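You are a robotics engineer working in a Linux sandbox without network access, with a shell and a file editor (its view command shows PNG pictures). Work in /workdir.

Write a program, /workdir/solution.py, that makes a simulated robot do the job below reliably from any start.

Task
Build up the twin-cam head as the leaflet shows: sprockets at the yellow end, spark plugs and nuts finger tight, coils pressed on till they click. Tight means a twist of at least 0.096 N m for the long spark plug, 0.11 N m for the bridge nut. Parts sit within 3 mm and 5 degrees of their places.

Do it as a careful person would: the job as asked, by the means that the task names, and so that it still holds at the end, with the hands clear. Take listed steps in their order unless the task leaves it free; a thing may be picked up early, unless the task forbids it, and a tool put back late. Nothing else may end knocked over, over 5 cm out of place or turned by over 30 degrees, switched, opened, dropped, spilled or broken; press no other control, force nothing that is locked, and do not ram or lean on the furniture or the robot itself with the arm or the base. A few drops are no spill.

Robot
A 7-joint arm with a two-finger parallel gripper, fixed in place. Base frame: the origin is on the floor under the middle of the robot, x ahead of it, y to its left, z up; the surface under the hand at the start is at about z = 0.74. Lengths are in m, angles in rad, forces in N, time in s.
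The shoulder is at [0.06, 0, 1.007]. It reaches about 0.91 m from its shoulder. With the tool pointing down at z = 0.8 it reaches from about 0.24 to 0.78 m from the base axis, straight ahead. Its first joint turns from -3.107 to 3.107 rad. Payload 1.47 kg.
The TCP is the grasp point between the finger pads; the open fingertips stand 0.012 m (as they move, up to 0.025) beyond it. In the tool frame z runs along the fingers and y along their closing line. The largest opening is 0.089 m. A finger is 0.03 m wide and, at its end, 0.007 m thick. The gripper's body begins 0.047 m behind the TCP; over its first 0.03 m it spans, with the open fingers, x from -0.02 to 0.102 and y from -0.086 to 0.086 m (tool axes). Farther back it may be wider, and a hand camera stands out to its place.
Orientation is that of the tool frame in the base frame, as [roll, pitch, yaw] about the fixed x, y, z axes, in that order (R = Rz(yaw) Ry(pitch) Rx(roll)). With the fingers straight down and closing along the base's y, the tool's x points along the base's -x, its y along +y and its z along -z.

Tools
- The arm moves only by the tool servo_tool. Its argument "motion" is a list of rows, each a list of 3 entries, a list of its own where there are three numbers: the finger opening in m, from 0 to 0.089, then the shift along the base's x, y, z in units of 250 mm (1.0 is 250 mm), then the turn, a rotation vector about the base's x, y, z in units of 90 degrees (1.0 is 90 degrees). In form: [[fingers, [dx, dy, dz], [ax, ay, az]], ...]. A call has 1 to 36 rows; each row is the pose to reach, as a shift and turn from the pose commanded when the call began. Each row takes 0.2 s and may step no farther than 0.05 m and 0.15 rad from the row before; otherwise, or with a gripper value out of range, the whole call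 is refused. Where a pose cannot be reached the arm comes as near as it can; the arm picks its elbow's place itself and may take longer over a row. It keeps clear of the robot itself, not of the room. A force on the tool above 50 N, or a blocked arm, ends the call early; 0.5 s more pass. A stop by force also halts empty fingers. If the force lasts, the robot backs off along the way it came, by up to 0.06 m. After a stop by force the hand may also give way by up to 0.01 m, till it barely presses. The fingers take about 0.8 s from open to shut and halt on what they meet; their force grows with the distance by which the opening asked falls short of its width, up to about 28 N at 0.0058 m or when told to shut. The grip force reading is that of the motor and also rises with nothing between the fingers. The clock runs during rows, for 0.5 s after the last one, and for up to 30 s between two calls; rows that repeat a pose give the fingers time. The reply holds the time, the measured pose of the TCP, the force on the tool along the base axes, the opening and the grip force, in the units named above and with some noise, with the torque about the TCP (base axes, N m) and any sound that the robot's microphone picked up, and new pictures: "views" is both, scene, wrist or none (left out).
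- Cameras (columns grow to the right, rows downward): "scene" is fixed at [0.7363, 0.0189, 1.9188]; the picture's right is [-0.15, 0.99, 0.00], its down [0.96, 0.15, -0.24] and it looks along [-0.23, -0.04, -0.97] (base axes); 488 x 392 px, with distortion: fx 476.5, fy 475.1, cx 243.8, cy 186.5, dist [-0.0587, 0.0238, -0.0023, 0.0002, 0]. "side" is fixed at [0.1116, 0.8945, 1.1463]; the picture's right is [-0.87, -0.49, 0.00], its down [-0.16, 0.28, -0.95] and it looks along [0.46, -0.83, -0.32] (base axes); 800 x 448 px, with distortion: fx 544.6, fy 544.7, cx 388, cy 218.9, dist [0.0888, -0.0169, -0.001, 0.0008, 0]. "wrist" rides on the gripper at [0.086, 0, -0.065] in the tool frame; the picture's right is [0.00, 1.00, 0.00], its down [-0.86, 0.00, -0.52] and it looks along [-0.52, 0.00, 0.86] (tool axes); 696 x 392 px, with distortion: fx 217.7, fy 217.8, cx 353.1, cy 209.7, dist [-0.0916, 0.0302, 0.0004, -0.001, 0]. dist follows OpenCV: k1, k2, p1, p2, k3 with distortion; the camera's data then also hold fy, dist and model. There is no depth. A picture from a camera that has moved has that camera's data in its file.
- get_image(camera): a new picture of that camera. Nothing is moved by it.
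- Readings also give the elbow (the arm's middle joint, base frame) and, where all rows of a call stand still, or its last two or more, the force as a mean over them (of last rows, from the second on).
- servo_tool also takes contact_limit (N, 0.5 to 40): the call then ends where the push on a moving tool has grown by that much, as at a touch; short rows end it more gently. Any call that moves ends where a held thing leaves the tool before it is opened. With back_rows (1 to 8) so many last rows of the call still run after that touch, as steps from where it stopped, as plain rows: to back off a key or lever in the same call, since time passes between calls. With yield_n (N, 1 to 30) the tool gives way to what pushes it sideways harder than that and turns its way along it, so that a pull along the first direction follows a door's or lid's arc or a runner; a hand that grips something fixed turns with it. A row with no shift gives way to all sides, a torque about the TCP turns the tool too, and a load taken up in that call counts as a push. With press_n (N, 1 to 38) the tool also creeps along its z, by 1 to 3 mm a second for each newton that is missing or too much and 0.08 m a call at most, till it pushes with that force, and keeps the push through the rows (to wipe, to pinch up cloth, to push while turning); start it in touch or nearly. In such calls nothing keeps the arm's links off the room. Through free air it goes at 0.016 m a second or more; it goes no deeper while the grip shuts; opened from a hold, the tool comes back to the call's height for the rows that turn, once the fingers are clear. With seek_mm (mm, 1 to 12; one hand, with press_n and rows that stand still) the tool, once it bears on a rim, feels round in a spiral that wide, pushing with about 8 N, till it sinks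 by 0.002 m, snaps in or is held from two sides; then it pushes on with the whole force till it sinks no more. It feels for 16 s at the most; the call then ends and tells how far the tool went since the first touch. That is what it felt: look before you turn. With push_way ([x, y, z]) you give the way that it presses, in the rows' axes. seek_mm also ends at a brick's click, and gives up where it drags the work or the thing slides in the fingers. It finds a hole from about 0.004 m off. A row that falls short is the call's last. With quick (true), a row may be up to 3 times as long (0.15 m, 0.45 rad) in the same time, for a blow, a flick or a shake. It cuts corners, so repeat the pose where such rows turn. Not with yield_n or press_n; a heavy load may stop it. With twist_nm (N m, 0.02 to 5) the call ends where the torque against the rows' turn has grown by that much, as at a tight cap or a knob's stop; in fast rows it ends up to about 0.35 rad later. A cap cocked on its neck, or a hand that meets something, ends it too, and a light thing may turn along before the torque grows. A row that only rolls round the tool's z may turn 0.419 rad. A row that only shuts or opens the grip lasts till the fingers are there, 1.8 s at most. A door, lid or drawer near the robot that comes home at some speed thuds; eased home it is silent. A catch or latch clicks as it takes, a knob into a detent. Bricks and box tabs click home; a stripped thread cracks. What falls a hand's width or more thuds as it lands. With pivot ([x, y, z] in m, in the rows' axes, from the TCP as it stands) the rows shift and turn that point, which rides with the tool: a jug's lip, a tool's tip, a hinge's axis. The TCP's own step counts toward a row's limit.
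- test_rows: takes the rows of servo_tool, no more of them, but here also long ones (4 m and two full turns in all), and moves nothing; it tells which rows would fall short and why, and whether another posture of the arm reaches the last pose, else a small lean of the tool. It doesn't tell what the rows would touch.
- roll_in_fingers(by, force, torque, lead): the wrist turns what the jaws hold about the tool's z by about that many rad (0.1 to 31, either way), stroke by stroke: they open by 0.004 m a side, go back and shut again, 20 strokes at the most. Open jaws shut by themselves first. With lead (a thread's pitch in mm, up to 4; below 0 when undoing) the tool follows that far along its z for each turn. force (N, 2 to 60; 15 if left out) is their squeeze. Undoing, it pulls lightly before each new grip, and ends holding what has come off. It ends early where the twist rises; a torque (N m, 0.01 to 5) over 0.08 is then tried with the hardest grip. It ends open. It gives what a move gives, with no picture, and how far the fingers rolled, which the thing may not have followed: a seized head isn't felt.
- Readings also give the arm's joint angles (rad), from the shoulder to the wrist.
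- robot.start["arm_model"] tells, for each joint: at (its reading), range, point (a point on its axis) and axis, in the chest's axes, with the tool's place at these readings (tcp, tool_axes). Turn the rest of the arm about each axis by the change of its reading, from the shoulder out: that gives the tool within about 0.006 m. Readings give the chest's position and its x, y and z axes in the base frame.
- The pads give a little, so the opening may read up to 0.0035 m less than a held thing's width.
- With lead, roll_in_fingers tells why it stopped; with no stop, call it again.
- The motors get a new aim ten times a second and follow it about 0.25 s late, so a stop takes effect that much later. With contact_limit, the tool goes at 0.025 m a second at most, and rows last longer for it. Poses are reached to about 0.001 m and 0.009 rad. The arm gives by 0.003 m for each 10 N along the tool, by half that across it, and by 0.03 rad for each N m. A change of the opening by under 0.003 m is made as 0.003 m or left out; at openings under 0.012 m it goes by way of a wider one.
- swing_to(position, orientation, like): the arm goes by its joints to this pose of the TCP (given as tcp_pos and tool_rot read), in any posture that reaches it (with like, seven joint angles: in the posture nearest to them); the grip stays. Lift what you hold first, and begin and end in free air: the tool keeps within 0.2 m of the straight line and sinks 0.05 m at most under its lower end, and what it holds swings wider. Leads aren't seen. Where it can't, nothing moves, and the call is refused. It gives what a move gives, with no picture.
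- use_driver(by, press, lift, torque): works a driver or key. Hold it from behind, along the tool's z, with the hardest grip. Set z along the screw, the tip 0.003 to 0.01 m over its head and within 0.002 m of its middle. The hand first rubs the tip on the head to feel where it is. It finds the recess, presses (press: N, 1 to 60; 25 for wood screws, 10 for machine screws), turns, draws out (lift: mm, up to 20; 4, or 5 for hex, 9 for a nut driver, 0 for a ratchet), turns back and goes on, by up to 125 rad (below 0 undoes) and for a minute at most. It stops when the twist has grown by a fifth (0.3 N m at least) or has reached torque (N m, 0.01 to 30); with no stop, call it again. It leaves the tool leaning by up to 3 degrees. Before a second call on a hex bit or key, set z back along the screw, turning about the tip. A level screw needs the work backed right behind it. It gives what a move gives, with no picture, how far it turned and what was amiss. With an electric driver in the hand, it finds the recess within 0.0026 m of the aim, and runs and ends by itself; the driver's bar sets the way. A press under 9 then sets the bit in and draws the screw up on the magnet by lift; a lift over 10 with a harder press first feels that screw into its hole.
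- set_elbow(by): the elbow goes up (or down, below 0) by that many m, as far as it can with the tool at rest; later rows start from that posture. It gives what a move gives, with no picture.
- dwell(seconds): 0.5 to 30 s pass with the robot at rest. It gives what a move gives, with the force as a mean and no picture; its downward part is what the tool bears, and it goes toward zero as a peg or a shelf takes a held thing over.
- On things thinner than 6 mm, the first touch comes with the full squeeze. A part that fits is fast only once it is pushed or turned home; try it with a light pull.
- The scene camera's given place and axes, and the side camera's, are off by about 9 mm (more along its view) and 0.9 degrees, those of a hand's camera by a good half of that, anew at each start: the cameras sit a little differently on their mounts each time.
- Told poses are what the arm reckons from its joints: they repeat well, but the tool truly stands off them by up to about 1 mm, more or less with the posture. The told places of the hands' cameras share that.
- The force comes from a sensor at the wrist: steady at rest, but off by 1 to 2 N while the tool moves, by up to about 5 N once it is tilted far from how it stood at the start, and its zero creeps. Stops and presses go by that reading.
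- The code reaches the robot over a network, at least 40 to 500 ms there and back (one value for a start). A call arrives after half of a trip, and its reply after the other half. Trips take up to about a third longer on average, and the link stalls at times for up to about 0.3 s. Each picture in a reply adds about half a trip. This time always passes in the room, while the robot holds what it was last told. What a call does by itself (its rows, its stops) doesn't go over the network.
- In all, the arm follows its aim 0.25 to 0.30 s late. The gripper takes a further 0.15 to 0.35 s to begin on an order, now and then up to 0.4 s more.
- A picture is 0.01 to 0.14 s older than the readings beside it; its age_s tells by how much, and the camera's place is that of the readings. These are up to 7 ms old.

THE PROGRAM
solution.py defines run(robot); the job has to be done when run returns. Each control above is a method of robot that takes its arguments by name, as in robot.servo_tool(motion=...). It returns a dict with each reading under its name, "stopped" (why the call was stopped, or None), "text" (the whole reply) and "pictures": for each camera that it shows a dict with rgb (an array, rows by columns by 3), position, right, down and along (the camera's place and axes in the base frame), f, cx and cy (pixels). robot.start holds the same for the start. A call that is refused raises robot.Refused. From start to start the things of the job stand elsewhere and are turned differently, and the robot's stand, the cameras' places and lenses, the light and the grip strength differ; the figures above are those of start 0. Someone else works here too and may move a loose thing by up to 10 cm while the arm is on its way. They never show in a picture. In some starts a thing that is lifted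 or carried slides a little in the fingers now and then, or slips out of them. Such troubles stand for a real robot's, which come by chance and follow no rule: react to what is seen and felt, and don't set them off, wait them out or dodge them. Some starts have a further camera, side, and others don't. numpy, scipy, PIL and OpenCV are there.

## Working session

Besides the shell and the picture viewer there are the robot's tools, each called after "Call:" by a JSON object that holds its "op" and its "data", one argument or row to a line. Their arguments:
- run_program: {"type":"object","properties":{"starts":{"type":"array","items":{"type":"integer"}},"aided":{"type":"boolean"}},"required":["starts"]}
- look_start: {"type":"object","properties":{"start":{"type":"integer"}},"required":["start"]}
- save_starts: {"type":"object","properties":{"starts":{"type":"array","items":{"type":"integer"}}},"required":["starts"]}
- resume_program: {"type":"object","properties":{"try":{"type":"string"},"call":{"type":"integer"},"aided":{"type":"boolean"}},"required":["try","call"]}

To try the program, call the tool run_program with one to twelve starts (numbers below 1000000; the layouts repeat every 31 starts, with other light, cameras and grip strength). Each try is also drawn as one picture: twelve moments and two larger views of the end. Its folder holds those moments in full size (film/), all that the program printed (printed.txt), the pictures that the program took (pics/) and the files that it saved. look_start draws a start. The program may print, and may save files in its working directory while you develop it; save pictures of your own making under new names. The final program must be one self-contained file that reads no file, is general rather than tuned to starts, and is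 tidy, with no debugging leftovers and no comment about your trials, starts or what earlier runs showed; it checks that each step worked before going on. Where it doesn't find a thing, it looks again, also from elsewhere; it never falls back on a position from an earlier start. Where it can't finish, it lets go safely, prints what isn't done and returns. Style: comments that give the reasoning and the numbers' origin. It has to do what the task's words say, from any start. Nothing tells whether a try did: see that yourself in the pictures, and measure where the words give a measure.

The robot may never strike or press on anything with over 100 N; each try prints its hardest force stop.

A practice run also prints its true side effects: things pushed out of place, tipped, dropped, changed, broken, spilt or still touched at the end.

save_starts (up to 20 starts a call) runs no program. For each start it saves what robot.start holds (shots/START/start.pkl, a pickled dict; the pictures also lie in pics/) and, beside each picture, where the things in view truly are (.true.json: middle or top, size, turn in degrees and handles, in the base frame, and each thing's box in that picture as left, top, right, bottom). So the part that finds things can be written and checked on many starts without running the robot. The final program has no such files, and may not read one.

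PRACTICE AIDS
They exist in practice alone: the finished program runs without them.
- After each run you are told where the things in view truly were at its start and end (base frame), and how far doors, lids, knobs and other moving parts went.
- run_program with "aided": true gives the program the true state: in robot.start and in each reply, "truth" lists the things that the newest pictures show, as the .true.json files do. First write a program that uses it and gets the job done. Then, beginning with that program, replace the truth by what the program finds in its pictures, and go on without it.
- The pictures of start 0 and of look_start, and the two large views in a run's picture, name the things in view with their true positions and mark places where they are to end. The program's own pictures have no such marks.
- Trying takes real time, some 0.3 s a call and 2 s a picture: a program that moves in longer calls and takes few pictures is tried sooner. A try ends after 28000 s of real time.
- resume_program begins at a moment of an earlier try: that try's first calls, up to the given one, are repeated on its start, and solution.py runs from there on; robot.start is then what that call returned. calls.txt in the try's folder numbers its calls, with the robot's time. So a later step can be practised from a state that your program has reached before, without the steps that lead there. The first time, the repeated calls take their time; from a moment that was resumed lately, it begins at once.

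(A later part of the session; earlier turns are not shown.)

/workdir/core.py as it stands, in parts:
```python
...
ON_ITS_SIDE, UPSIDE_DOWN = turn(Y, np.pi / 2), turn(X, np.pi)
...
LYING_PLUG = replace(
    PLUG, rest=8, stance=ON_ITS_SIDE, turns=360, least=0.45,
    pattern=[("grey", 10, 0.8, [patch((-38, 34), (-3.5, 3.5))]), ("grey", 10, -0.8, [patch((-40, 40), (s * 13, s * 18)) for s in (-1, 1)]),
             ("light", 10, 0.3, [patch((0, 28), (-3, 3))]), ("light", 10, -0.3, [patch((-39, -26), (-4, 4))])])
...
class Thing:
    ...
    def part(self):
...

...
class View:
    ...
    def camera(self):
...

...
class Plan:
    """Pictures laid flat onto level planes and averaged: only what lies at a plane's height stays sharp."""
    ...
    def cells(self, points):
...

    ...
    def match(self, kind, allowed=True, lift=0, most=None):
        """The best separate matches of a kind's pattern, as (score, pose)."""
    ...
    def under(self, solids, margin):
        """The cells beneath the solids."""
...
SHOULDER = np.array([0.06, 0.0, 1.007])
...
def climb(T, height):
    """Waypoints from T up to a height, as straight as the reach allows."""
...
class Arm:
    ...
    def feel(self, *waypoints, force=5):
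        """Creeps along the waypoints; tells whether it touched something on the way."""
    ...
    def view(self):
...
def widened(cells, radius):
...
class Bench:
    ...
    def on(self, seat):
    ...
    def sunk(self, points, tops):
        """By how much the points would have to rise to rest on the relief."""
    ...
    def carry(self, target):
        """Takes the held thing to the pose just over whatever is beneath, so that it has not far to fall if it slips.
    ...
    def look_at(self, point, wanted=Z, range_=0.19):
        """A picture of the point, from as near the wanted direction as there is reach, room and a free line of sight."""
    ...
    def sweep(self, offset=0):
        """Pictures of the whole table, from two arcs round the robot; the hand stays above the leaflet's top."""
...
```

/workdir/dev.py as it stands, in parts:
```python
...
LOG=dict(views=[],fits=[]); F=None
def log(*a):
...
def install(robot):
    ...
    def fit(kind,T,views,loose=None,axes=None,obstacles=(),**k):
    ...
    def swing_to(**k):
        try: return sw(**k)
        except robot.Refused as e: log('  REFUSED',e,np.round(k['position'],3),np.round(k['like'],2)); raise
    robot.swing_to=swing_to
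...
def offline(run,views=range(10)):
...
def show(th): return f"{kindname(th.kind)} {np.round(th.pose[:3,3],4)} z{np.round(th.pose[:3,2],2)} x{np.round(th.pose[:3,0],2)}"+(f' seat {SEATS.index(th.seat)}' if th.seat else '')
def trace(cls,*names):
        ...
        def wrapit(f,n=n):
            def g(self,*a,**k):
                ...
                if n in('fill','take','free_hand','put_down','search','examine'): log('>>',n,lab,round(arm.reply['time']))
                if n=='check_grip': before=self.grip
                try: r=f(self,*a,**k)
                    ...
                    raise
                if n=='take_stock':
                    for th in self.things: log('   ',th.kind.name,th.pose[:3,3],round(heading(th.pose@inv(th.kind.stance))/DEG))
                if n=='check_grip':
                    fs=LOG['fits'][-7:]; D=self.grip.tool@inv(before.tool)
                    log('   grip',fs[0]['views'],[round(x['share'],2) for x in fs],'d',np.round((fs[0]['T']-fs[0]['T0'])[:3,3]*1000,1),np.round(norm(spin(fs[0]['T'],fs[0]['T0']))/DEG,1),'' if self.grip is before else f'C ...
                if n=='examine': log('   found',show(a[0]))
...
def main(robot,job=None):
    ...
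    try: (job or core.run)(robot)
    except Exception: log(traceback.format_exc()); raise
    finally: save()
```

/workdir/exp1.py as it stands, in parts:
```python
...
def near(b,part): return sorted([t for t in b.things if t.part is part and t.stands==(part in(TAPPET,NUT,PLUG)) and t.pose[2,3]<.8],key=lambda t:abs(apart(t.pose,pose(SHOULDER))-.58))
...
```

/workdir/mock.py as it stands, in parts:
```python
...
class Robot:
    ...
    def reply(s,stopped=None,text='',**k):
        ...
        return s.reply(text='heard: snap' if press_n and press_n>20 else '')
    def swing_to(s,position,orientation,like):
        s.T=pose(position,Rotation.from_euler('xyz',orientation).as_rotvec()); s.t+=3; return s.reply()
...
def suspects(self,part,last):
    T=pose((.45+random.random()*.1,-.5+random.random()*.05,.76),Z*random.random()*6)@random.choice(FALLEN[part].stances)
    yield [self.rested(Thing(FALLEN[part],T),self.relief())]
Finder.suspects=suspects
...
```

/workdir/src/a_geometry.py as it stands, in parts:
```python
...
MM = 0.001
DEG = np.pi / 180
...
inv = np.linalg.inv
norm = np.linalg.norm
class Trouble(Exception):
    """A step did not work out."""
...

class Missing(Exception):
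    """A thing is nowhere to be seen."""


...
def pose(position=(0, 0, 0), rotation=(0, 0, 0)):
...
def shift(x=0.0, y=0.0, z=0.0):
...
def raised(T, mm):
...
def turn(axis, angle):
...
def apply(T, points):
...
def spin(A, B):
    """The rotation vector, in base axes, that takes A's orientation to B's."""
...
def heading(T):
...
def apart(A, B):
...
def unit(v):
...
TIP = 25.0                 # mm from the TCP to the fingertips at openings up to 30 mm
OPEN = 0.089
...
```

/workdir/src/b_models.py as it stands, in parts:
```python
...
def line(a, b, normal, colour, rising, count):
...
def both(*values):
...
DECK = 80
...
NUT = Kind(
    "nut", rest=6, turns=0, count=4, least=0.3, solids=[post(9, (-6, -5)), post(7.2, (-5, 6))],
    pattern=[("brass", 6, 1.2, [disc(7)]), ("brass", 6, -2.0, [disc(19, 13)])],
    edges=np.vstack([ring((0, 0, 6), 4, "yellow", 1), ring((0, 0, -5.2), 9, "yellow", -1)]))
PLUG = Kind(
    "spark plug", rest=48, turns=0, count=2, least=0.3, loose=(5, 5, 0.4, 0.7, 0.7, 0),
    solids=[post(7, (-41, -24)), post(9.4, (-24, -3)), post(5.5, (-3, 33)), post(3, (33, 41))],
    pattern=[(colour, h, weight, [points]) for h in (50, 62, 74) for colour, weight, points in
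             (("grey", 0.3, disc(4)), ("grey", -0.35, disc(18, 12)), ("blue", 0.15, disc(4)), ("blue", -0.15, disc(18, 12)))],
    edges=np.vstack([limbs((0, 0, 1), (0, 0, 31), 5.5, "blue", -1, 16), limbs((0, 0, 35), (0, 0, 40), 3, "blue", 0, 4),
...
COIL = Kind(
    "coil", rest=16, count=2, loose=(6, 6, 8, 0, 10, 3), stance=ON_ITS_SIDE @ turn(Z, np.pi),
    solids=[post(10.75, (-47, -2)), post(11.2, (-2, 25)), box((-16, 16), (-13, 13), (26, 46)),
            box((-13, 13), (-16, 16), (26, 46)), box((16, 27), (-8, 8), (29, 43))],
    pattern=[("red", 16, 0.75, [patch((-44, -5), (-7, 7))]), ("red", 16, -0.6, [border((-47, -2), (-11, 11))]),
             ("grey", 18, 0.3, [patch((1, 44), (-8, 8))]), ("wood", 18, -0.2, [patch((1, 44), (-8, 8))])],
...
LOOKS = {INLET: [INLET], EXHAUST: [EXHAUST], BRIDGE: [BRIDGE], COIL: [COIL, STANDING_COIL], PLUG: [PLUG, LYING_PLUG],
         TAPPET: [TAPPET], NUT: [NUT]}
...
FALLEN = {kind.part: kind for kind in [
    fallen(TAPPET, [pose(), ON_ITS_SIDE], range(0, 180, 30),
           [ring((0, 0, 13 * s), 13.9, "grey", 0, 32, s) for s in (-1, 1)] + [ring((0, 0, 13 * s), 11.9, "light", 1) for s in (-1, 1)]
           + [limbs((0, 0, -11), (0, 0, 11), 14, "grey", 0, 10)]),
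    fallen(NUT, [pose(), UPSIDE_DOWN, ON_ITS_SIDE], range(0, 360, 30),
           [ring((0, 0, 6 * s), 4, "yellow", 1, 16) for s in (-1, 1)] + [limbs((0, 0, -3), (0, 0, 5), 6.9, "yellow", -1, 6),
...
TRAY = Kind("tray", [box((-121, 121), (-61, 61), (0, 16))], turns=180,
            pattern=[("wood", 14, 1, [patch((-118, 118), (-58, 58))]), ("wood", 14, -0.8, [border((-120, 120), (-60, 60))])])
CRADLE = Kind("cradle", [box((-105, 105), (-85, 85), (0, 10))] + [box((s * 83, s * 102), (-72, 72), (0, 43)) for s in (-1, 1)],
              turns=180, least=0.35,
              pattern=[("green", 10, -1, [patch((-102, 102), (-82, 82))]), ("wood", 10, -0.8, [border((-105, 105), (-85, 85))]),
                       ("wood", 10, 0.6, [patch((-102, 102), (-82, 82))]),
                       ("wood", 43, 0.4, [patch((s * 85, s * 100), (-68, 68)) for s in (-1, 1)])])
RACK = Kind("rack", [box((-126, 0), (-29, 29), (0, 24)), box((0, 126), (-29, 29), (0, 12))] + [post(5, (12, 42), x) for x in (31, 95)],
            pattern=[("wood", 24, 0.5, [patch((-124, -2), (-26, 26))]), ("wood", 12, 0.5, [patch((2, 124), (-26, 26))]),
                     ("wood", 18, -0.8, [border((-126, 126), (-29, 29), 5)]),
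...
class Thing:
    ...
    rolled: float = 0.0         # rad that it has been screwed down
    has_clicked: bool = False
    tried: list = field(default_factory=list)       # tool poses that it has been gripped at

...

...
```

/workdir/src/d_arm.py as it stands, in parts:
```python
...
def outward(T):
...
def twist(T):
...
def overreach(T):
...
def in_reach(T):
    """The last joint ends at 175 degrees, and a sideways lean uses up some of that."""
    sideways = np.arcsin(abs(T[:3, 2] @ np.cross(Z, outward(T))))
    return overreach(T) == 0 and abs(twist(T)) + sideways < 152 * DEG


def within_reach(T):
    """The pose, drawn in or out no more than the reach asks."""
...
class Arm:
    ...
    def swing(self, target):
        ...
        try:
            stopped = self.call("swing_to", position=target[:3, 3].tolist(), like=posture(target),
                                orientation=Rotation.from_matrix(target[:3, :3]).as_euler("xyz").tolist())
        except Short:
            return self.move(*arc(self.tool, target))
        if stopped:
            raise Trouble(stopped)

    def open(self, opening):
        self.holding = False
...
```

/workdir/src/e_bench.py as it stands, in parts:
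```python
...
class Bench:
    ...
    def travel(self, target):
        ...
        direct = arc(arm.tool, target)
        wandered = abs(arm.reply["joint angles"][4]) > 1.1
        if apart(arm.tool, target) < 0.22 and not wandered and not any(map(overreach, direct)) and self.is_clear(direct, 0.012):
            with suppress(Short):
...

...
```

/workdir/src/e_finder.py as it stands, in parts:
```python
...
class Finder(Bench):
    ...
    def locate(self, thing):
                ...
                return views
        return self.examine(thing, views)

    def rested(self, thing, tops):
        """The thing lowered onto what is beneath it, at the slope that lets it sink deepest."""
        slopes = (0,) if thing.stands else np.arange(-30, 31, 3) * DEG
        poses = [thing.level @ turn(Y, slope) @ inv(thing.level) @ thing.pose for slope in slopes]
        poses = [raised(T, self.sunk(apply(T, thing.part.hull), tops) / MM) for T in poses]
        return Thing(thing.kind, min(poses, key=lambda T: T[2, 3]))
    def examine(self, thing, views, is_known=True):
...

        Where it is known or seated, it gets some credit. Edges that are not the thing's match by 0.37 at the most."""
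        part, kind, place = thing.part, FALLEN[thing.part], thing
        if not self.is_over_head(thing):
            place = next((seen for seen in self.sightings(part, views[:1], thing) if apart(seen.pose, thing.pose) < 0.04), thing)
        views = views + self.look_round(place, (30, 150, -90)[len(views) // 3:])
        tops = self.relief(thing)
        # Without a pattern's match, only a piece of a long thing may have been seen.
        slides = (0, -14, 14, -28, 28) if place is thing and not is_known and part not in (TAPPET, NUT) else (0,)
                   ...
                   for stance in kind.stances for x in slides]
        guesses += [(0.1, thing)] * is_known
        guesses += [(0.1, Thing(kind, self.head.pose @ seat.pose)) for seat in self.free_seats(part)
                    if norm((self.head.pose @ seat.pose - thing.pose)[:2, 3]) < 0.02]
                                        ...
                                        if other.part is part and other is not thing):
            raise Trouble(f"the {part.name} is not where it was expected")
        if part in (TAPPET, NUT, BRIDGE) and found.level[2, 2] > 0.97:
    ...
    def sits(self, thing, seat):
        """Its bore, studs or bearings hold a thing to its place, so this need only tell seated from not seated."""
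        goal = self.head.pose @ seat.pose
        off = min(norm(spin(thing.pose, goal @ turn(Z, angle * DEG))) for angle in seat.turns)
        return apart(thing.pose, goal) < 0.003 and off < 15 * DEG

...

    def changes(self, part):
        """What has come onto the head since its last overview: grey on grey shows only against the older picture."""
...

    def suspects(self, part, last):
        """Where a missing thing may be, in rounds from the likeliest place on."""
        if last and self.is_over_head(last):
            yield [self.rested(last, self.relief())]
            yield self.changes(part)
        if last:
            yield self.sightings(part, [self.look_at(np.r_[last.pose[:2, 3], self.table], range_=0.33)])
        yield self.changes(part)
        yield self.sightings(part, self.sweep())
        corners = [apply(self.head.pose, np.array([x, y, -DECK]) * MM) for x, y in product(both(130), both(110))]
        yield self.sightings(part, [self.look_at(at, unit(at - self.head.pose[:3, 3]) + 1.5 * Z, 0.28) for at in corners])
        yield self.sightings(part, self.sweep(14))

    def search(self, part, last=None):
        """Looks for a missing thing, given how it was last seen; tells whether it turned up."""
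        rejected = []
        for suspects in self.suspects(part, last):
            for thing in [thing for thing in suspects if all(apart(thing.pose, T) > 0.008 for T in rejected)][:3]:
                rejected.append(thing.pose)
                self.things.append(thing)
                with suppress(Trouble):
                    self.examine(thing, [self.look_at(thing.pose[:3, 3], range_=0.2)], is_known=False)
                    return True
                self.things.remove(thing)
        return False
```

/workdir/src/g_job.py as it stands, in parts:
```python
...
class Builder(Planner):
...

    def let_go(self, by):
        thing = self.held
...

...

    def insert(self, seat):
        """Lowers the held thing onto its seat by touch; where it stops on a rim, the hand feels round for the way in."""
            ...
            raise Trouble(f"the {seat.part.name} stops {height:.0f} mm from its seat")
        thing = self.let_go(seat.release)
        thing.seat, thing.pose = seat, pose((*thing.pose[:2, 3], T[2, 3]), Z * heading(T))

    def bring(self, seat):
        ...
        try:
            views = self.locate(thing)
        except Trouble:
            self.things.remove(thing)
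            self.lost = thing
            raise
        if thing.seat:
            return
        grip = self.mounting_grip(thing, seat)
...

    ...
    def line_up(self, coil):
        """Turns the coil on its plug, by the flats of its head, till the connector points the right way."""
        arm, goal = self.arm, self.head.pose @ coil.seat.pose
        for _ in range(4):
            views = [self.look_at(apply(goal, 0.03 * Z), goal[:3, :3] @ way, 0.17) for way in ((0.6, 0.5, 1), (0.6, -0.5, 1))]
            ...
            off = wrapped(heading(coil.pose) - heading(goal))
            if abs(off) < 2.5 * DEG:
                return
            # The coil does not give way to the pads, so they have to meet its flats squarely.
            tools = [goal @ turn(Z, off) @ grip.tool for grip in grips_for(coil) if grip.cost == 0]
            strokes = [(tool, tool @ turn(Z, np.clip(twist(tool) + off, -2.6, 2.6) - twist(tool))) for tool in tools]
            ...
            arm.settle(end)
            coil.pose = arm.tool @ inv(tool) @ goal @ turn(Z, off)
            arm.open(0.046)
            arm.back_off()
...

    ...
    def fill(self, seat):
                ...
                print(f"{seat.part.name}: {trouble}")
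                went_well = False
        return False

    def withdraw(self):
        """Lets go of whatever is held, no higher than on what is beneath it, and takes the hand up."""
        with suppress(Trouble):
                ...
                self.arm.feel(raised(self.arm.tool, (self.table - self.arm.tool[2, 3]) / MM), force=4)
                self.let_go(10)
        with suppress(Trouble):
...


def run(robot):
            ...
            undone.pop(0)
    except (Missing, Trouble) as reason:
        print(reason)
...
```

View /workdir/v/a.png

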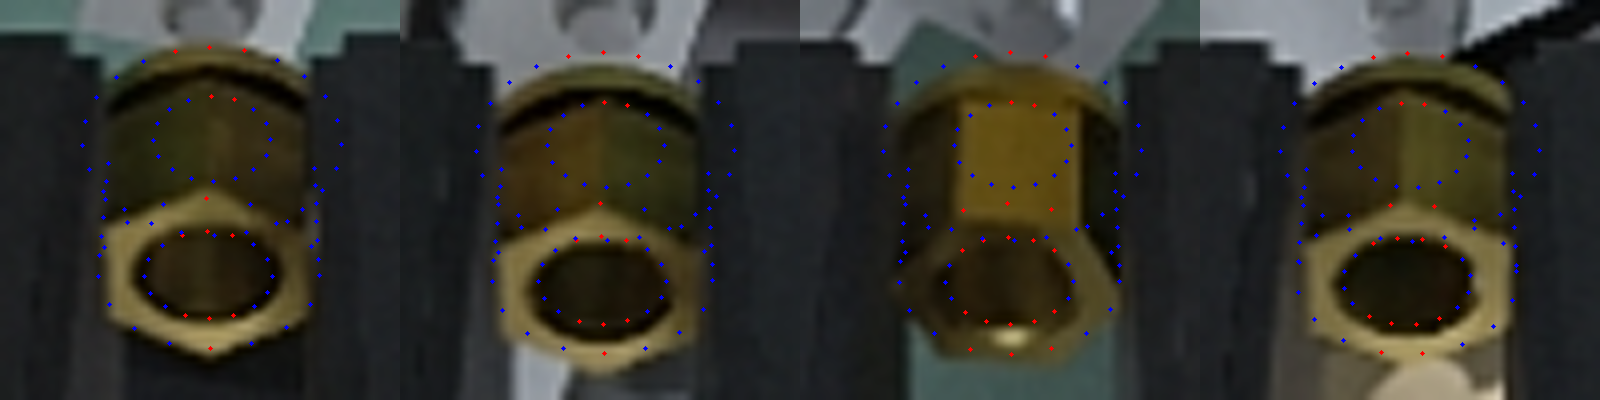

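```bash
cd /workdir && rm -rf src_018 && cp -r src src_018 && python3 - <<'E'
import re
def sub(f,a,b,n=1):
    p='src/'+f; s=open(p).read(); assert s.count(a)>=1,(f,a); assert n==0 or s.count(a)==n,(f,a,s.count(a)); open(p,'w').write(s.replace(a,b))
sub('a_geometry.py','''class Missing(Exception):''','''class Gone(Trouble):
    """A thing is not where it was expected."""


class Missing(Exception):''')
sub('d_arm.py','''    """The last joint ends at 175 degrees, and a sideways lean uses up some of that."""
    sideways = np.arcsin(abs(T[:3, 2] @ np.cross(Z, outward(T))))
    return overreach(T) == 0 and abs(twist(T)) + sideways < 152 * DEG
''','''    """The last joint ends at 175 degrees, and a sideways lean uses up some of that.

    To bend the wrist far backward, the arm winds its other joints up to their ends."""
    sideways = np.arcsin(abs(T[:3, 2] @ np.cross(Z, outward(T))))
    return overreach(T) == 0 and abs(twist(T)) + sideways < 152 * DEG and posture(T)[5] > -0.4
''')
sub('d_arm.py','''        try:
            stopped = self.call("swing_to", position=target[:3, 3].tolist(), like=posture(target),
                                orientation=Rotation.from_matrix(target[:3, :3]).as_euler("xyz").tolist())
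        except Short:
            return self.move(*arc(self.tool, target))
        if stopped:
            raise Trouble(stopped)
''','''        where = dict(position=target[:3, 3].tolist(), orientation=Rotation.from_matrix(target[:3, :3]).as_euler("xyz").tolist())
        for wish in (dict(like=posture(target)), {}):
            with suppress(Short):
                stopped = self.call("swing_to", **where, **wish)
                if stopped:
                    raise Trouble(stopped)
                return
        self.move(*arc(self.tool, target))
''')
sub('e_bench.py','''        wandered = abs(arm.reply["joint angles"][4]) > 1.1
''','''        wandered = max(abs(arm.reply["joint angles"][k]) for k in (2, 4)) > 1       # both are 0 with the elbow upright
''')
sub('e_finder.py','''        if not self.is_over_head(thing):
            place = next((seen for seen in self.sightings(part, views[:1], thing) if apart(seen.pose, thing.pose) < 0.04), thing)
        views = views + self.look_round(place, (30, 150, -90)[len(views) // 3:])
        tops = self.relief(thing)
''','''        place = next(iter(self.sightings(part, views[:1], thing)), thing)
        views = views + self.look_round(place, (30, 150, -90)[len(views) // 3:])
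        tops = self.relief(thing)
''')
sub('e_finder.py','''        guesses += [(0.1, thing)] * is_known
''','''        guesses += [(0, Thing(kind, seen.pose)) for seen in self.sightings(part, views, place)[:2]] + [(0.1, thing)] * is_known
''')
sub('e_finder.py','''        part, kind, place = thing.part, FALLEN[thing.part], thing
''','''        part, kind = thing.part, FALLEN[thing.part]
''')
sub('e_finder.py','''            raise Trouble(f"the {part.name} is not where it was expected")''','''            self.things.remove(thing)
            self.lost = thing if is_known else self.lost
            raise Gone(f"the {part.name} is not where it was expected")''')
E
grep -n "def sightings" -A12 src/e_finder.py | head -5
```

```text
118:    def sightings(self, part, views, but=None):
119-        """What looks like the part and is not known as something else, the best match first."""
120-        centres = np.array([view.camera[:2, 3] for view in views])
121-        plan = Plan(views, self.table, centres.min(0) - 0.4, centres.max(0) + 0.4)
122-        known = [solid for thing in self.things + [self.head] if thing is not but and thing.kind not in (TRAY, CRADLE, RACK)
```

```bash
cd /workdir && python3 - <<'E'
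def sub(f,a,b,n=1):
    p='src/'+f; s=open(p).read(); assert s.count(a)>=1,(f,a); assert n==0 or s.count(a)==n,(f,a,s.count(a)); open(p,'w').write(s.replace(a,b))
def between(f,a,b,new):
    p='src/'+f; s=open(p).read(); i=s.index(a); j=s.index(b,i) if b else len(s); open(p,'w').write(s[:i]+new+s[j:])
sub('a_geometry.py','''    """A thing is not where it was expected."""
''','''    """A thing is not where it was expected."""

    def __init__(self, thing):
        super().__init__(f"the {thing.kind.name} is not where it was expected")
        self.thing = thing
''')
sub('e_finder.py','''            self.things.remove(thing)
            self.lost = thing if is_known else self.lost
            raise Gone(f"the {part.name} is not where it was expected")''','''            raise Gone(thing)''')
sub('e_finder.py','self.sightings(part, views, place)[:2]','self.sightings(part, views, thing)[:2]')
between('e_finder.py','    def sightings(','    def changes(','''    def sightings(self, part, views, near=None):
        """What looks like the part and is not known as something else, the best match first; near a thing, or anywhere in reach.

        It may lie on a fixture, but more likely on the table."""
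        if near:
            centre, radius = near.pose[:2, 3], 0.045
            plan = Plan(views, self.table, centre - 0.2, centre + 0.2)
        else:
            centre, radius = SHOULDER[:2], 0.9
            cameras = np.array([view.camera[:2, 3] for view in views])
            plan = Plan(views, self.table, cameras.min(0) - 0.4, cameras.max(0) + 0.4)
        known = [solid for thing in self.things + [self.head] if thing is not near and thing.kind not in (TRAY, CRADLE, RACK)
                 for solid in thing.solids]
        free = ((widened(np.uint8(self.mat), 0.02)[self.plan.cells(plan.grid)] > 0) & ~plan.under(known, 0.002)
                & (norm(plan.grid - centre, axis=-1) < radius))
        matches = [(score - 0.002 * lift, Thing(kind, T)) for kind in LOOKS[part] for lift in (0, 12, 24, 36)
                   for score, T in plan.match(replace(kind, least=0.6 * kind.least), free, lift, most=4)]
        found = []
        for _, thing in sorted(matches, key=lambda match: -match[0]):
            if all(thing.kind is not other.kind or norm((thing.pose - other.pose)[:2, 3]) > 0.02 for other in found):
                found.append(thing)
        return found

''')
between('e_finder.py','    def suspects(',None,'''    def suspects(self, part, last):
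        """Rounds of looking for where a missing thing may be, from the likeliest place on."""
        def round_the_head():
            corners = [apply(self.head.pose, np.array([x, y, -DECK]) * MM) for x, y in product(both(130), both(110))]
            return [self.look_at(at, unit(at - self.head.pose[:3, 3]) + 1.5 * Z, 0.28) for at in corners]

        if last and self.is_over_head(last):
            yield lambda: [self.rested(last, self.relief())]
            yield lambda: self.changes(part)
        if last:
            yield lambda: self.sightings(part, [self.look_at(np.r_[last.pose[:2, 3], self.table], range_=0.33)])
        yield lambda: self.sightings(part, self.sweep())
        yield lambda: self.changes(part)
        yield lambda: self.sightings(part, round_the_head())
        yield lambda: self.sightings(part, self.sweep(14))

    def search(self, part, last=None):
        """Looks for a missing thing, given how it was last seen; tells whether it turned up."""
        rejected = []
        for look in self.suspects(part, last):
            suspects = []
            with suppress(Trouble):
                suspects = [thing for thing in look() if all(apart(thing.pose, T) > 0.008 for T in rejected)]
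            for thing in suspects[:3]:
                rejected.append(thing.pose)
                self.things.append(thing)
                with suppress(Trouble):
                    self.examine(thing, [self.look_at(thing.pose[:3, 3], range_=0.2)], is_known=False)
                    return True
                self.things.remove(thing)
        return False
''')
sub('e_finder.py','''        """Its bore, studs or bearings hold a thing to its place, so this need only tell seated from not seated."""
        goal = self.head.pose @ seat.pose
        off = min(norm(spin(thing.pose, goal @ turn(Z, angle * DEG))) for angle in seat.turns)
        return apart(thing.pose, goal) < 0.003 and off < 15 * DEG''','''        """Its bore, studs or bearings hold a thing to its place and let it sink no lower, so this need only tell in from out."""
        goal = self.head.pose @ seat.pose
        off = min(norm(spin(thing.pose, goal @ turn(Z, angle * DEG))) for angle in seat.turns)
        step = (thing.pose - goal)[:3, 3]
        return norm(step[:2]) < 0.003 and -0.006 < step[2] < 0.003 and off < 15 * DEG''')
# job
sub('g_job.py','''        self.things.remove(thing)
        self.hold(thing, grip)

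    def hold''','''        self.things.remove(thing)
        self.hold(thing, grip)
        # What has slid while it was drawn out may still stick in its rack, and would drag that along.
        self.check_grip(arm.move(*climb(tool, tool[2, 3] + 0.014 + self.depth_in_holder(tool)), speed=0.15, look=True))
        if thing.part is PLUG and arm.gap / MM < gap - 1:
            raise Trouble("the spark plug has slid down to its terminal")

    def depth_in_holder(self, tool):
        """In a rack or cradle the held thing lies below their tops."""
        return np.clip(self.sunk(apply(tool, self.carried), self.relief()), 0, 0.045)

    def hold''')
between('g_job.py','    def let_go(','    def insert(','''    def let_go(self, by, T):
        thing = self.held
        thing.kind, thing.pose = FALLEN[thing.part], T
        self.things.append(thing)
        self.held = self.carried = None
        self.arm.open(min(self.arm.gap + by * MM, OPEN))
        return thing

    def put_down(self, goal):
        tool = goal @ self.grip.tool
        self.carry(raised(tool, 12 + self.depth_in_holder(tool) / MM))
        self.arm.feel(raised(tool, -4), force=4)
        self.let_go(self.grip.spare, goal)
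        self.arm.back_off()

    def check_grip(self, view):
        """Things may slide between the pads: downward, and round the closing line.

        One picture tells that to about 2 mm and 3 degrees, and a nut's tilt not at all; the rest is left to the touch."""
        tool, kind = self.arm.tool, FALLEN[self.held.part]
        pads, T = tool @ shift(z=TIP - 8), tool @ inv(self.grip.tool)
        tilts = int(kind.part is not NUT)
        guesses = [raised(T, -mm) for mm in range(-5, 31 if kind.part in (PLUG, COIL) else 11, 5)]
        guesses += [pads @ turn(Y, angle * DEG) @ inv(pads) @ T for angle in both(6, 12) * tilts]
        _, unmoved = fit(kind, T, [view], loose=(0.7, 0.5, 0.7, 0, 1, 0), axes=pads, start=2)
        found, share = max((fit(kind, guess, [view], loose=(3, 0.5, 3, 0, 5 * tilts, 0), axes=pads, start=5) for guess in guesses),
                           key=lambda result: result[1])
        if share > max(unmoved + 0.2, 0.55) and (apart(found, T) > 0.002 or norm(spin(found, T)) > 3 * DEG):
            self.hold(self.held, replace(self.grip, tool=inv(found) @ tool))

''')
sub('g_job.py','''        thing = self.let_go(seat.release)
        thing.seat, thing.pose = seat, pose((*thing.pose[:2, 3], T[2, 3]), Z * heading(T))
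''','''        felt = arm.tool @ inv(self.grip.tool)
        self.let_go(seat.release, pose((*felt[:2, 3], T[2, 3]), Z * heading(T))).seat = seat
''')
sub('g_job.py','''        try:
            views = self.locate(thing)
        except Trouble:
            self.things.remove(thing)
            self.lost = thing
            raise
''','''        views = self.locate(thing)
''')
sub('g_job.py','''                self.things.remove(thing)
                self.lost = thing
                raise Trouble(f"the {thing.kind.name} has fallen off")
''','''                raise Gone(thing)
''')
sub('g_job.py','''            try:
                self.examine(thing, views)
            except Trouble:
                self.things.remove(thing)
                self.lost = thing
                raise
''','''            self.examine(thing, views)
''')
sub('g_job.py','''                went_well = False
        return False''','''                went_well = False
                if isinstance(trouble, Gone):
                    self.things.remove(trouble.thing)
                    self.lost = trouble.thing
        return False''')
sub('g_job.py','''                self.let_go(10)''','''                self.let_go(10, self.arm.tool @ inv(self.grip.tool))''')
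sub('g_job.py','''till the connector points the right way."""''','''till the connector points the right way.

        Pictures tell its yaw only to 4 degrees, but it comes out of the pads true to 1, so it is turned at least once."""''')
sub('g_job.py','''            if abs(off) < 2.5 * DEG:
                return
            # The coil does not give way to the pads, so they have to meet its flats squarely.
''','''            if coil.is_squared and abs(off) < 6 * DEG:
                return
            # Pads that meet its corners would not turn it, so they have to meet its flats.
''')
sub('g_job.py','''            coil.pose = arm.tool @ inv(tool) @ goal @ turn(Z, off)
''','''            coil.pose, coil.is_squared = arm.tool @ inv(tool) @ goal @ turn(Z, off), True
''')
sub('b_models.py','''    has_clicked: bool = False
''','''    is_squared: bool = False    # a coil that has been turned true on its plug
    has_clicked: bool = False
''')
sub('g_job.py','''    except (Missing, Trouble) as reason:''','''    except Exception as reason:         # whatever went wrong, the hand has to end safe''')
E
./build.sh && python3 - <<'E'
import re
p='/workdir/dev.py'; s=open(p).read()
s=s.replace("""                    fs=LOG['fits'][-7:]; D=self.grip.tool@inv(before.tool)
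                    log('   grip',fs[0]['views'],[round(x['share'],2) for x in fs],'d',np.round((fs[0]['T']-fs[0]['T0'])[:3,3]*1000,1),np.round(norm(spin(fs[0]['T'],fs[0]['T0']))/DEG,1),""","""                    fs=LOG['fits'][nf:]; D=self.grip.tool@inv(before.tool)
                    log('   grip',fs[0]['views'],'kept',round(fs[0]['share'],2),'best',round(max(x['share'] for x in fs[1:]),2),'gap',arm.gap,""")
s=s.replace("if n=='check_grip': before=self.grip","if n=='check_grip': before=self.grip; nf=len(LOG['fits'])")
s=s.replace("""                    raise
                if n=='take_stock':""","""                    raise
                except Exception: log(traceback.format_exc()); raise
                if n=='take_stock':""")
open(p,'w').write(s)
p='/workdir/mock.py'; s=open(p).read()
s=s.replace("yield [self.rested(Thing(FALLEN[part],T),self.relief())]","yield lambda:[self.rested(Thing(FALLEN[part],T),self.relief())]").replace("def swing_to(s,position,orientation,like):","def swing_to(s,position,orientation,like=None):")
open(p,'w').write(s)
p='/workdir/dev.py'; s=open(p).read(); s=s.replace("np.round(k['like'],2))","np.round(k.get('like',0),2))"); open(p,'w').write(s)
E
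(python3 mock.py 018_start1 > /tmp/m1.txt 2>&1; grep -c . /tmp/mock/log.txt; grep -E "TROUBLE|Traceback|Error|overreach" /tmp/mock/log.txt | head; cat /tmp/m1.txt) ; grep -n "search\|examine" runs/018_start0/log.txt | cut -c1-150 | head -20
```

```text
657
The head is built up.
sim 1439 real 45
81:>> search spark plug F_PLUG [ 0.5693 -0.0911  0.902 ] z[-0.    0.01  1.  ] x[ 0.97  0.25 -0.  ] 213
82:  look 24 search 217 [ 0.5547 -0.0851  0.9726] q [-0.33 -0.1   0.17  2.23 -0.04  0.7   0.02]
83:>> examine F_PLUG [ 0.5693 -0.0911  0.866 ] z[-0.    0.01  1.  ] x[ 0.97  0.25 -0.  ] 217
84:  look 25 examine 219 [ 0.5606 -0.0666  0.9431] q [-0.28  0.06  0.26  2.1  -0.4   0.9   0.28]
85:  look 26 examine 223 [ 0.5049 -0.0732  0.9106] q [-0.31 -0.2   0.15  2.6  -2.9   0.26  2.73]
86:  look 27 examine 231 [ 0.5575 -0.0904  0.946 ] q [-0.24  0.04  0.06  2.1  -0.02  0.85  1.16]
87:!! TROUBLE examine the spark plug is not where it was expected 231
90:  look 29 search 244 [ 0.5412 -0.2429  0.8609] q [-0.82  0.28  0.22  2.1   0.73  0.69 -1.76]
91:>> examine F_PLUG [ 0.5747 -0.2209  0.7607] z[1. 0. 0.] x[ 0.  0. -1.] 244
92:  look 30 examine 252 [ 0.5209 -0.1558  0.8935] q [-1.8  -0.23  1.42  2.69 -0.4  -0.28  0.35]
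93:  look 31 examine 260 [ 0.5498 -0.206   0.8244] q [-0.4   0.28 -0.03  2.23  0.61  0.4   0.7 ]
94:  look 32 examine 270 [ 0.6021 -0.2229  0.8637] q [-0.61  0.65  0.16  1.43  0.18  1.26 -1.11]
95:!! TROUBLE examine the spark plug is not where it was expected 270
96:  look 33 search 275 [ 0.4404 -0.2135  0.8746] q [-0.61 -0.16  0.13  2.77  0.17 -0.02 -0.13]
97:>> examine F_PLUG [ 0.4752 -0.2339  0.7748] z[0.89 0.45 0.  ] x[ 0.  0. -1.] 275
98:  look 34 examine 278 [ 0.4729 -0.2366  0.8558] q [-0.59  0.16  0.05  2.19  0.08  0.78 -1.15]
99:  look 35 examine 284 [ 0.4147 -0.2084  0.8218] q [-0.53 -0.05 -0.05  2.76  2.86  0.54 -2.64]
100:  look 36 examine 293 [ 0.4592 -0.2453  0.8527] q [-0.49  0.11 -0.13  2.3   0.4   0.67 -0.34]
101:!! TROUBLE examine the spark plug is not where it was expected 293
102:  look 37 search 304 [0.3407 0.0963 0.8497] q [ 0.26 -0.47  0.38  2.91 -0.61  0.67  1.89]
```

```bash
cd /workdir && cat > /tmp/a.py <<'E'
import sys; sys.path.insert(0,'/workdir')
from dev import *
b,L,V=offline('018_start0')
b.things=[t for t in b.things if t.part is not PLUG]
print([ (x['centre'],x['yaw'],x['tilt']) for x in V[29].truth if 'plug' in x['name']])
t=time.time()
for s in b.sightings(PLUG,[V[28]])[:5]: print('wide',show(s))
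print(time.time()-t)
th=Thing(LYING_PLUG,pose((.5747,-.2209,.7607))@ON_ITS_SIDE); b.things.append(th)
t=time.time()
for s in b.sightings(PLUG,[V[29]],th)[:5]: print('one',show(s))
print(time.time()-t)
for s in b.sightings(PLUG,[V[i] for i in (29,30,31,32)],th)[:5]: print('four',show(s))
print(time.time()-t)
b.look_round=lambda *a:[V[30],V[31],V[32]]
m0=b.matched
def m(g,*a):
    r=m0(g,*a); print('  ',show(g),'->',show(r[1]),round(r[0],2)); return r
b.matched=m
try: b.examine(th,[V[29]],False); print(show(th))
except Trouble as e: print(e)
E
time python3 /tmp/a.py | cut -c1-200
```

```text
[([0.57, -0.01, 0.848], -66.0, 0), ([0.577, -0.196, 0.774], 11.0, 89)]
wide PLUG [ 0.579  -0.1967  0.789 ] z[0. 0. 1.] x[1. 0. 0.]
wide PLUG [ 0.5775 -0.1762  0.825 ] z[0. 0. 1.] x[1. 0. 0.]
wide LYING_PLUG [ 0.6205 -0.2642  0.761 ] z[-0.03  1.    0.  ] x[-0.  0. -1.]
wide LYING_PLUG [ 0.5785 -0.2157  0.749 ] z[-0.22  0.97  0.  ] x[-0.  0. -1.]
wide PLUG [ 0.674  -0.0387  0.801 ] z[0. 0. 1.] x[1. 0. 0.]
0.8008687496185303
one LYING_PLUG [ 0.5782 -0.1974  0.749 ] z[-0.22  0.98  0.  ] x[-0.  0. -1.]
one PLUG [ 0.5757 -0.1949  0.789 ] z[0. 0. 1.] x[1. 0. 0.]
one PLUG [ 0.5787 -0.2154  0.801 ] z[0. 0. 1.] x[1. 0. 0.]
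one PLUG [ 0.6012 -0.2454  0.825 ] z[0. 0. 1.] x[1. 0. 0.]
one LYING_PLUG [ 0.6007 -0.2499  0.749 ] z[ 0.57 -0.82  0.  ] x[ 0. -0. -1.]
0.37540245056152344
four LYING_PLUG [ 0.5767 -0.1974  0.773 ] z[-0.2   0.98  0.  ] x[-0.  0. -1.]
four PLUG [ 0.5742 -0.1939  0.801 ] z[0. 0. 1.] x[1. 0. 0.]
four PLUG [ 0.5787 -0.2179  0.789 ] z[0. 0. 1.] x[1. 0. 0.]
four PLUG [ 0.6002 -0.2454  0.825 ] z[0. 0. 1.] x[1. 0. 0.]
four LYING_PLUG [ 0.6157 -0.2099  0.785 ] z[ 0. -1.  0.] x[ 0. -0. -1.]
0.9203569889068604
   F_PLUG [ 0.5782 -0.1974  0.7872] z[-0.19  0.85 -0.5 ] x[ 0.11 -0.49 -0.87] -> F_PLUG [ 0.5779 -0.2031  0.7883] z[-0.14  0.84 -0.53] x[ 0.17 -0.51 -0.84] 0.3
   F_PLUG [ 0.5782 -0.1974  0.7812] z[ 0.19 -0.85  0.5 ] x[ 0.11 -0.49 -0.87] -> F_PLUG [ 0.5769 -0.1961  0.7812] z[ 0.2  -0.87  0.46] x[ 0.08 -0.45 -0.89] 0.38
   F_PLUG [ 0.5767 -0.1974  0.773 ] z[-0.2   0.98  0.  ] x[-0.  0. -1.] -> F_PLUG [ 0.5772 -0.1948  0.7738] z[-0.21  0.98  0.02] x[-0.04  0.02 -1.  ] 0.74
   F_PLUG [ 0.5742 -0.1939  0.801 ] z[0. 0. 1.] x[1. 0. 0.] -> F_PLUG [ 0.5752 -0.1919  0.7982] z[-0.06 -0.03  1.  ] x[0.99 0.08 0.06] 0.29
F_PLUG [ 0.5772 -0.1948  0.7738] z[-0.21  0.98  0.02] x[-0.04  0.02 -1.  ]
real	0m20.058s
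user	0m22.115s
sys	0m0.805s
```

Call:
{"op": "run_program", "data": {
  "starts": [0,2,5,8],
  "aided": true
}}

```text
start 0: the program ran to its end; ended at 1899 s after 843 calls; force stops 0; side effects: none; picture: runs/021_start0/film.png
truly, at the start (base frame, m): bucket tappet middle [0.533, 0.255, 0.753], turned 155.0 degrees; bucket tappet middle [0.596, 0.421, 0.753], turned -119.0 degrees; bucket tappet middle [0.74, 0.245, 0.753], turned -10.0 degrees; bucket tappet middle [0.521, 0.437, 0.753], turned -101.0 degrees; bucket tappet middle [0.749, 0.332, 0.753], turned 41.0 degrees; bucket tappet middle [0.398, -0.013, 0.753], turned -34.0 degrees; bucket tappet middle [0.724, 0.45, 0.753], turned 107.0 degrees; bucket tappet middle [0.696, -0.037, 0.753], turned 117.0 degrees; inlet camshaft middle [0.614, -0.33, 0.783], turned -90.0 degrees; exhaust camshaft middle [0.704, -0.321, 0.783], turned -90.0 degrees; cam bridge middle [0.437, 0.123, 0.752], turned -106.0 degrees; cam bridge middle [0.476, 0.196, 0.752], turned 80.0 degrees; long spark plug middle [0.461, -0.213, 0.788], turned -101.0 degrees; long spark plug middle [0.45, -0.272, 0.788], turned -101.0 degrees; pencil coil middle [0.362, -0.318, 0.76], turned -170.0 degrees; pencil coil middle [0.418, -0.45, 0.762], turned -63.0 degrees
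truly, at the end (base frame, m): bucket tappet middle [0.525, -0.072, 0.819], turned 124.0 degrees; bucket tappet middle [0.615, -0.072, 0.819], turned -165.0 degrees; bucket tappet middle [0.615, 0.007, 0.819], turned 27.0 degrees; bucket tappet middle [0.525, 0.008, 0.819], turned 139.0 degrees; bucket tappet middle [0.525, -0.108, 0.819], turned 81.0 degrees; bucket tappet middle [0.525, -0.029, 0.819], turned -18.0 degrees; bucket tappet middle [0.615, -0.108, 0.819], turned -4.0 degrees; bucket tappet middle [0.615, -0.028, 0.819], turned 115.0 degrees; inlet camshaft middle [0.525, -0.068, 0.847], turned -90.0 degrees; exhaust camshaft middle [0.615, -0.06, 0.847], turned -90.0 degrees; cam bridge middle [0.569, 0.042, 0.86], turned 90.0 degrees; cam bridge middle [0.57, -0.142, 0.86], turned 90.0 degrees; long spark plug middle [0.57, -0.01, 0.848], turned -65.0 degrees; long spark plug middle [0.57, -0.09, 0.848], turned -81.0 degrees; pencil coil middle [0.563, -0.09, 0.894], turned -90.0 degrees; pencil coil middle [0.563, -0.01, 0.894], turned -90.0 degrees
The head is built up.

start 2: the program ran to its end; ended at 2087 s after 867 calls; force stops 1, the hardest at 50 N; side effects: none; picture: runs/021_start2/film.png
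truly, at the start (base frame, m): bucket tappet middle [0.714, 0.366, 0.753], turned 33.0 degrees; bucket tappet middle [0.541, 0.501, 0.753], turned -22.0 degrees; bucket tappet middle [0.691, 0.082, 0.753], turned -155.0 degrees; bucket tappet middle [0.669, 0.438, 0.753], turned -163.0 degrees; bucket tappet middle [0.699, 0.499, 0.753], turned 127.0 degrees; bucket tappet middle [0.425, 0.249, 0.753], turned -115.0 degrees; bucket tappet middle [0.684, 0.288, 0.753], turned 5.0 degrees; bucket tappet middle [0.513, 0.371, 0.753], turned 71.0 degrees; inlet camshaft middle [0.52, -0.263, 0.783], turned -90.0 degrees; exhaust camshaft middle [0.61, -0.255, 0.783], turned -90.0 degrees; cam bridge middle [0.361, 0.504, 0.752], turned -22.0 degrees; cam bridge middle [0.422, 0.205, 0.752], turned 90.0 degrees; long spark plug middle [0.395, -0.15, 0.788], turned -90.0 degrees; long spark plug middle [0.395, -0.21, 0.788], turned -90.0 degrees; pencil coil middle [0.315, -0.255, 0.754], turned -124.0 degrees; pencil coil middle [0.316, -0.318, 0.754], turned 151.0 degrees
truly, at the end (base frame, m): bucket tappet middle [0.565, 0.108, 0.819], turned 74.0 degrees; bucket tappet middle [0.565, 0.028, 0.819], turned -82.0 degrees; bucket tappet middle [0.565, 0.072, 0.819], turned 69.0 degrees; bucket tappet middle [0.475, -0.008, 0.819], turned -89.0 degrees; bucket tappet middle [0.565, -0.008, 0.819], turned 5.0 degrees; bucket tappet middle [0.475, 0.072, 0.819], turned -162.0 degrees; bucket tappet middle [0.475, 0.028, 0.819], turned -30.0 degrees; bucket tappet middle [0.475, 0.108, 0.819], turned -179.0 degrees; inlet camshaft middle [0.475, 0.032, 0.847], turned -90.0 degrees; exhaust camshaft middle [0.565, 0.04, 0.847], turned -90.0 degrees; cam bridge middle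 [0.521, -0.042, 0.86], turned -90.0 degrees; cam bridge middle [0.521, 0.142, 0.86], turned -90.0 degrees; long spark plug middle [0.52, 0.09, 0.848], turned -46.0 degrees; long spark plug middle [0.52, 0.01, 0.848], turned -53.0 degrees; pencil coil middle [0.514, 0.09, 0.894], turned -90.0 degrees; pencil coil middle [0.513, 0.01, 0.894], turned -90.0 degrees
The head is built up.

start 5: the program ran to its end; ended at 2199 s after 903 calls; force stops 0; side effects: none; picture: runs/021_start5/film.png
truly, at the start (base frame, m): bucket tappet middle [0.701, 0.444, 0.753], turned -107.0 degrees; bucket tappet middle [0.376, 0.378, 0.753], turned 180.0 degrees; bucket tappet middle [0.641, 0.06, 0.753], turned 120.0 degrees; bucket tappet middle [0.636, -0.025, 0.753], turned -102.0 degrees; bucket tappet middle [0.505, 0.276, 0.753], turned 164.0 degrees; bucket tappet middle [0.401, -0.056, 0.753], turned 156.0 degrees; bucket tappet middle [0.534, 0.494, 0.753], turned 103.0 degrees; bucket tappet middle [0.703, 0.299, 0.753], turned 154.0 degrees; inlet camshaft middle [0.511, -0.363, 0.783], turned -90.0 degrees; exhaust camshaft middle [0.698, -0.411, 0.768], turned 145.0 degrees; cam bridge middle [0.412, 0.526, 0.752], turned 113.0 degrees; cam bridge middle [0.378, 0.216, 0.752], turned -122.0 degrees; long spark plug middle [0.399, -0.163, 0.788], turned -84.0 degrees; long spark plug middle [0.405, -0.223, 0.788], turned -84.0 degrees; pencil coil middle [0.312, -0.298, 0.754], turned -76.0 degrees; pencil coil middle [0.294, -0.428, 0.753], turned 157.0 degrees
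truly, at the end (base frame, m): bucket tappet middle [0.565, -0.058, 0.819], turned 142.0 degrees; bucket tappet middle [0.475, 0.058, 0.819], turned 54.0 degrees; bucket tappet middle [0.565, 0.022, 0.819], turned 120.0 degrees; bucket tappet middle [0.475, 0.022, 0.819], turned -104.0 degrees; bucket tappet middle [0.475, -0.021, 0.819], turned 163.0 degrees; bucket tappet middle [0.475, -0.057, 0.819], turned 44.0 degrees; bucket tappet middle [0.565, 0.058, 0.819], turned 132.0 degrees; bucket tappet middle [0.565, -0.022, 0.819], turned 124.0 degrees; inlet camshaft middle [0.475, -0.018, 0.847], turned -90.0 degrees; exhaust camshaft middle [0.565, -0.01, 0.847], turned -90.0 degrees; cam bridge middle [0.52, -0.092, 0.86], turned 90.0 degrees; cam bridge middle [0.521, 0.092, 0.86], turned -90.0 degrees; long spark plug middle [0.52, 0.04, 0.848], turned -49.0 degrees; long spark plug middle [0.52, -0.04, 0.848], turned -48.0 degrees; pencil coil middle [0.514, 0.04, 0.894], turned -90.0 degrees; pencil coil middle [0.513, -0.04, 0.894], turned -90.0 degrees
inlet camshaft: it slipped out of the fingers
The head is built up.

start 8: the program ran to its end; ended at 823 s after 309 calls; force stops 0; side effects: none; picture: runs/021_start8/film.png
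truly, at the start (base frame, m): bucket tappet middle [0.332, 0.285, 0.753], turned 82.0 degrees; bucket tappet middle [0.799, 0.259, 0.753], turned -15.0 degrees; bucket tappet middle [0.682, 0.493, 0.753], turned -171.0 degrees; bucket tappet middle [0.443, 0.434, 0.753], turned -88.0 degrees; bucket tappet middle [0.439, 0.383, 0.753], turned 35.0 degrees; bucket tappet middle [0.372, 0.036, 0.753], turned -78.0 degrees; bucket tappet middle [0.719, 0.125, 0.753], turned -126.0 degrees; bucket tappet middle [0.404, 0.129, 0.753], turned -68.0 degrees; inlet camshaft middle [0.599, -0.338, 0.783], turned -90.0 degrees; exhaust camshaft middle [0.795, -0.384, 0.768], turned -49.0 degrees; cam bridge middle [0.441, 0.215, 0.752], turned -89.0 degrees; cam bridge middle [0.469, 0.293, 0.752], turned -92.0 degrees; long spark plug middle [0.396, -0.156, 0.788], turned -76.0 degrees; long spark plug middle [0.41, -0.214, 0.788], turned -76.0 degrees; pencil coil middle [0.389, -0.302, 0.762], turned 140.0 degrees; pencil coil middle [0.509, -0.494, 0.754], turned 161.0 degrees
truly, at the end (base frame, m): bucket tappet middle [0.332, 0.285, 0.753], turned 82.0 degrees; bucket tappet middle [0.799, 0.259, 0.753], turned -15.0 degrees; bucket tappet middle [0.682, 0.493, 0.753], turned -171.0 degrees; bucket tappet middle [0.443, 0.434, 0.753], turned -88.0 degrees; bucket tappet middle [0.439, 0.383, 0.753], turned 35.0 degrees; bucket tappet middle [0.525, 0.022, 0.819], turned -78.0 degrees; bucket tappet middle [0.615, 0.022, 0.819], turned 160.0 degrees; bucket tappet middle [0.436, -0.127, 0.753], turned -102.0 degrees; inlet camshaft middle [0.599, -0.338, 0.783], turned -90.0 degrees; exhaust camshaft middle [0.795, -0.384, 0.768], turned -49.0 degrees; cam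 bridge middle [0.441, 0.215, 0.752], turned -89.0 degrees; cam bridge middle [0.469, 0.293, 0.752], turned -92.0 degrees; long spark plug middle [0.57, 0.04, 0.848], turned -40.0 degrees; long spark plug middle [0.57, -0.04, 0.848], turned -40.0 degrees; pencil coil middle [0.389, -0.302, 0.762], turned 140.0 degrees; pencil coil middle [0.509, -0.494, 0.754], turned 161.0 degrees
tappet: it slipped out of the fingers
tappet: there is no way to take the tappet
tappet: there is no way to take the tappet
tappet: there is no way to take the tappet
tappet: there is no way to take the tappet
tappet: there is no way to take the tappet
tappet: there is no way to take the tappet
tappet: there is no way to take the tappet
tappet: there is no way to take the tappet
tappet: there is no way to take the tappet
tappet: there is no way to take the tappet
tappet: there is no way to take the tappet
tappet: there is no way to take the tappet
tappet: there is no way to take the tappet
Not done: tappet, tappet, tappet, tappet, tappet, tappet, inlet camshaft, exhaust camshaft, bridge, bridge, nut, nut, nut, nut, coil, coil
```

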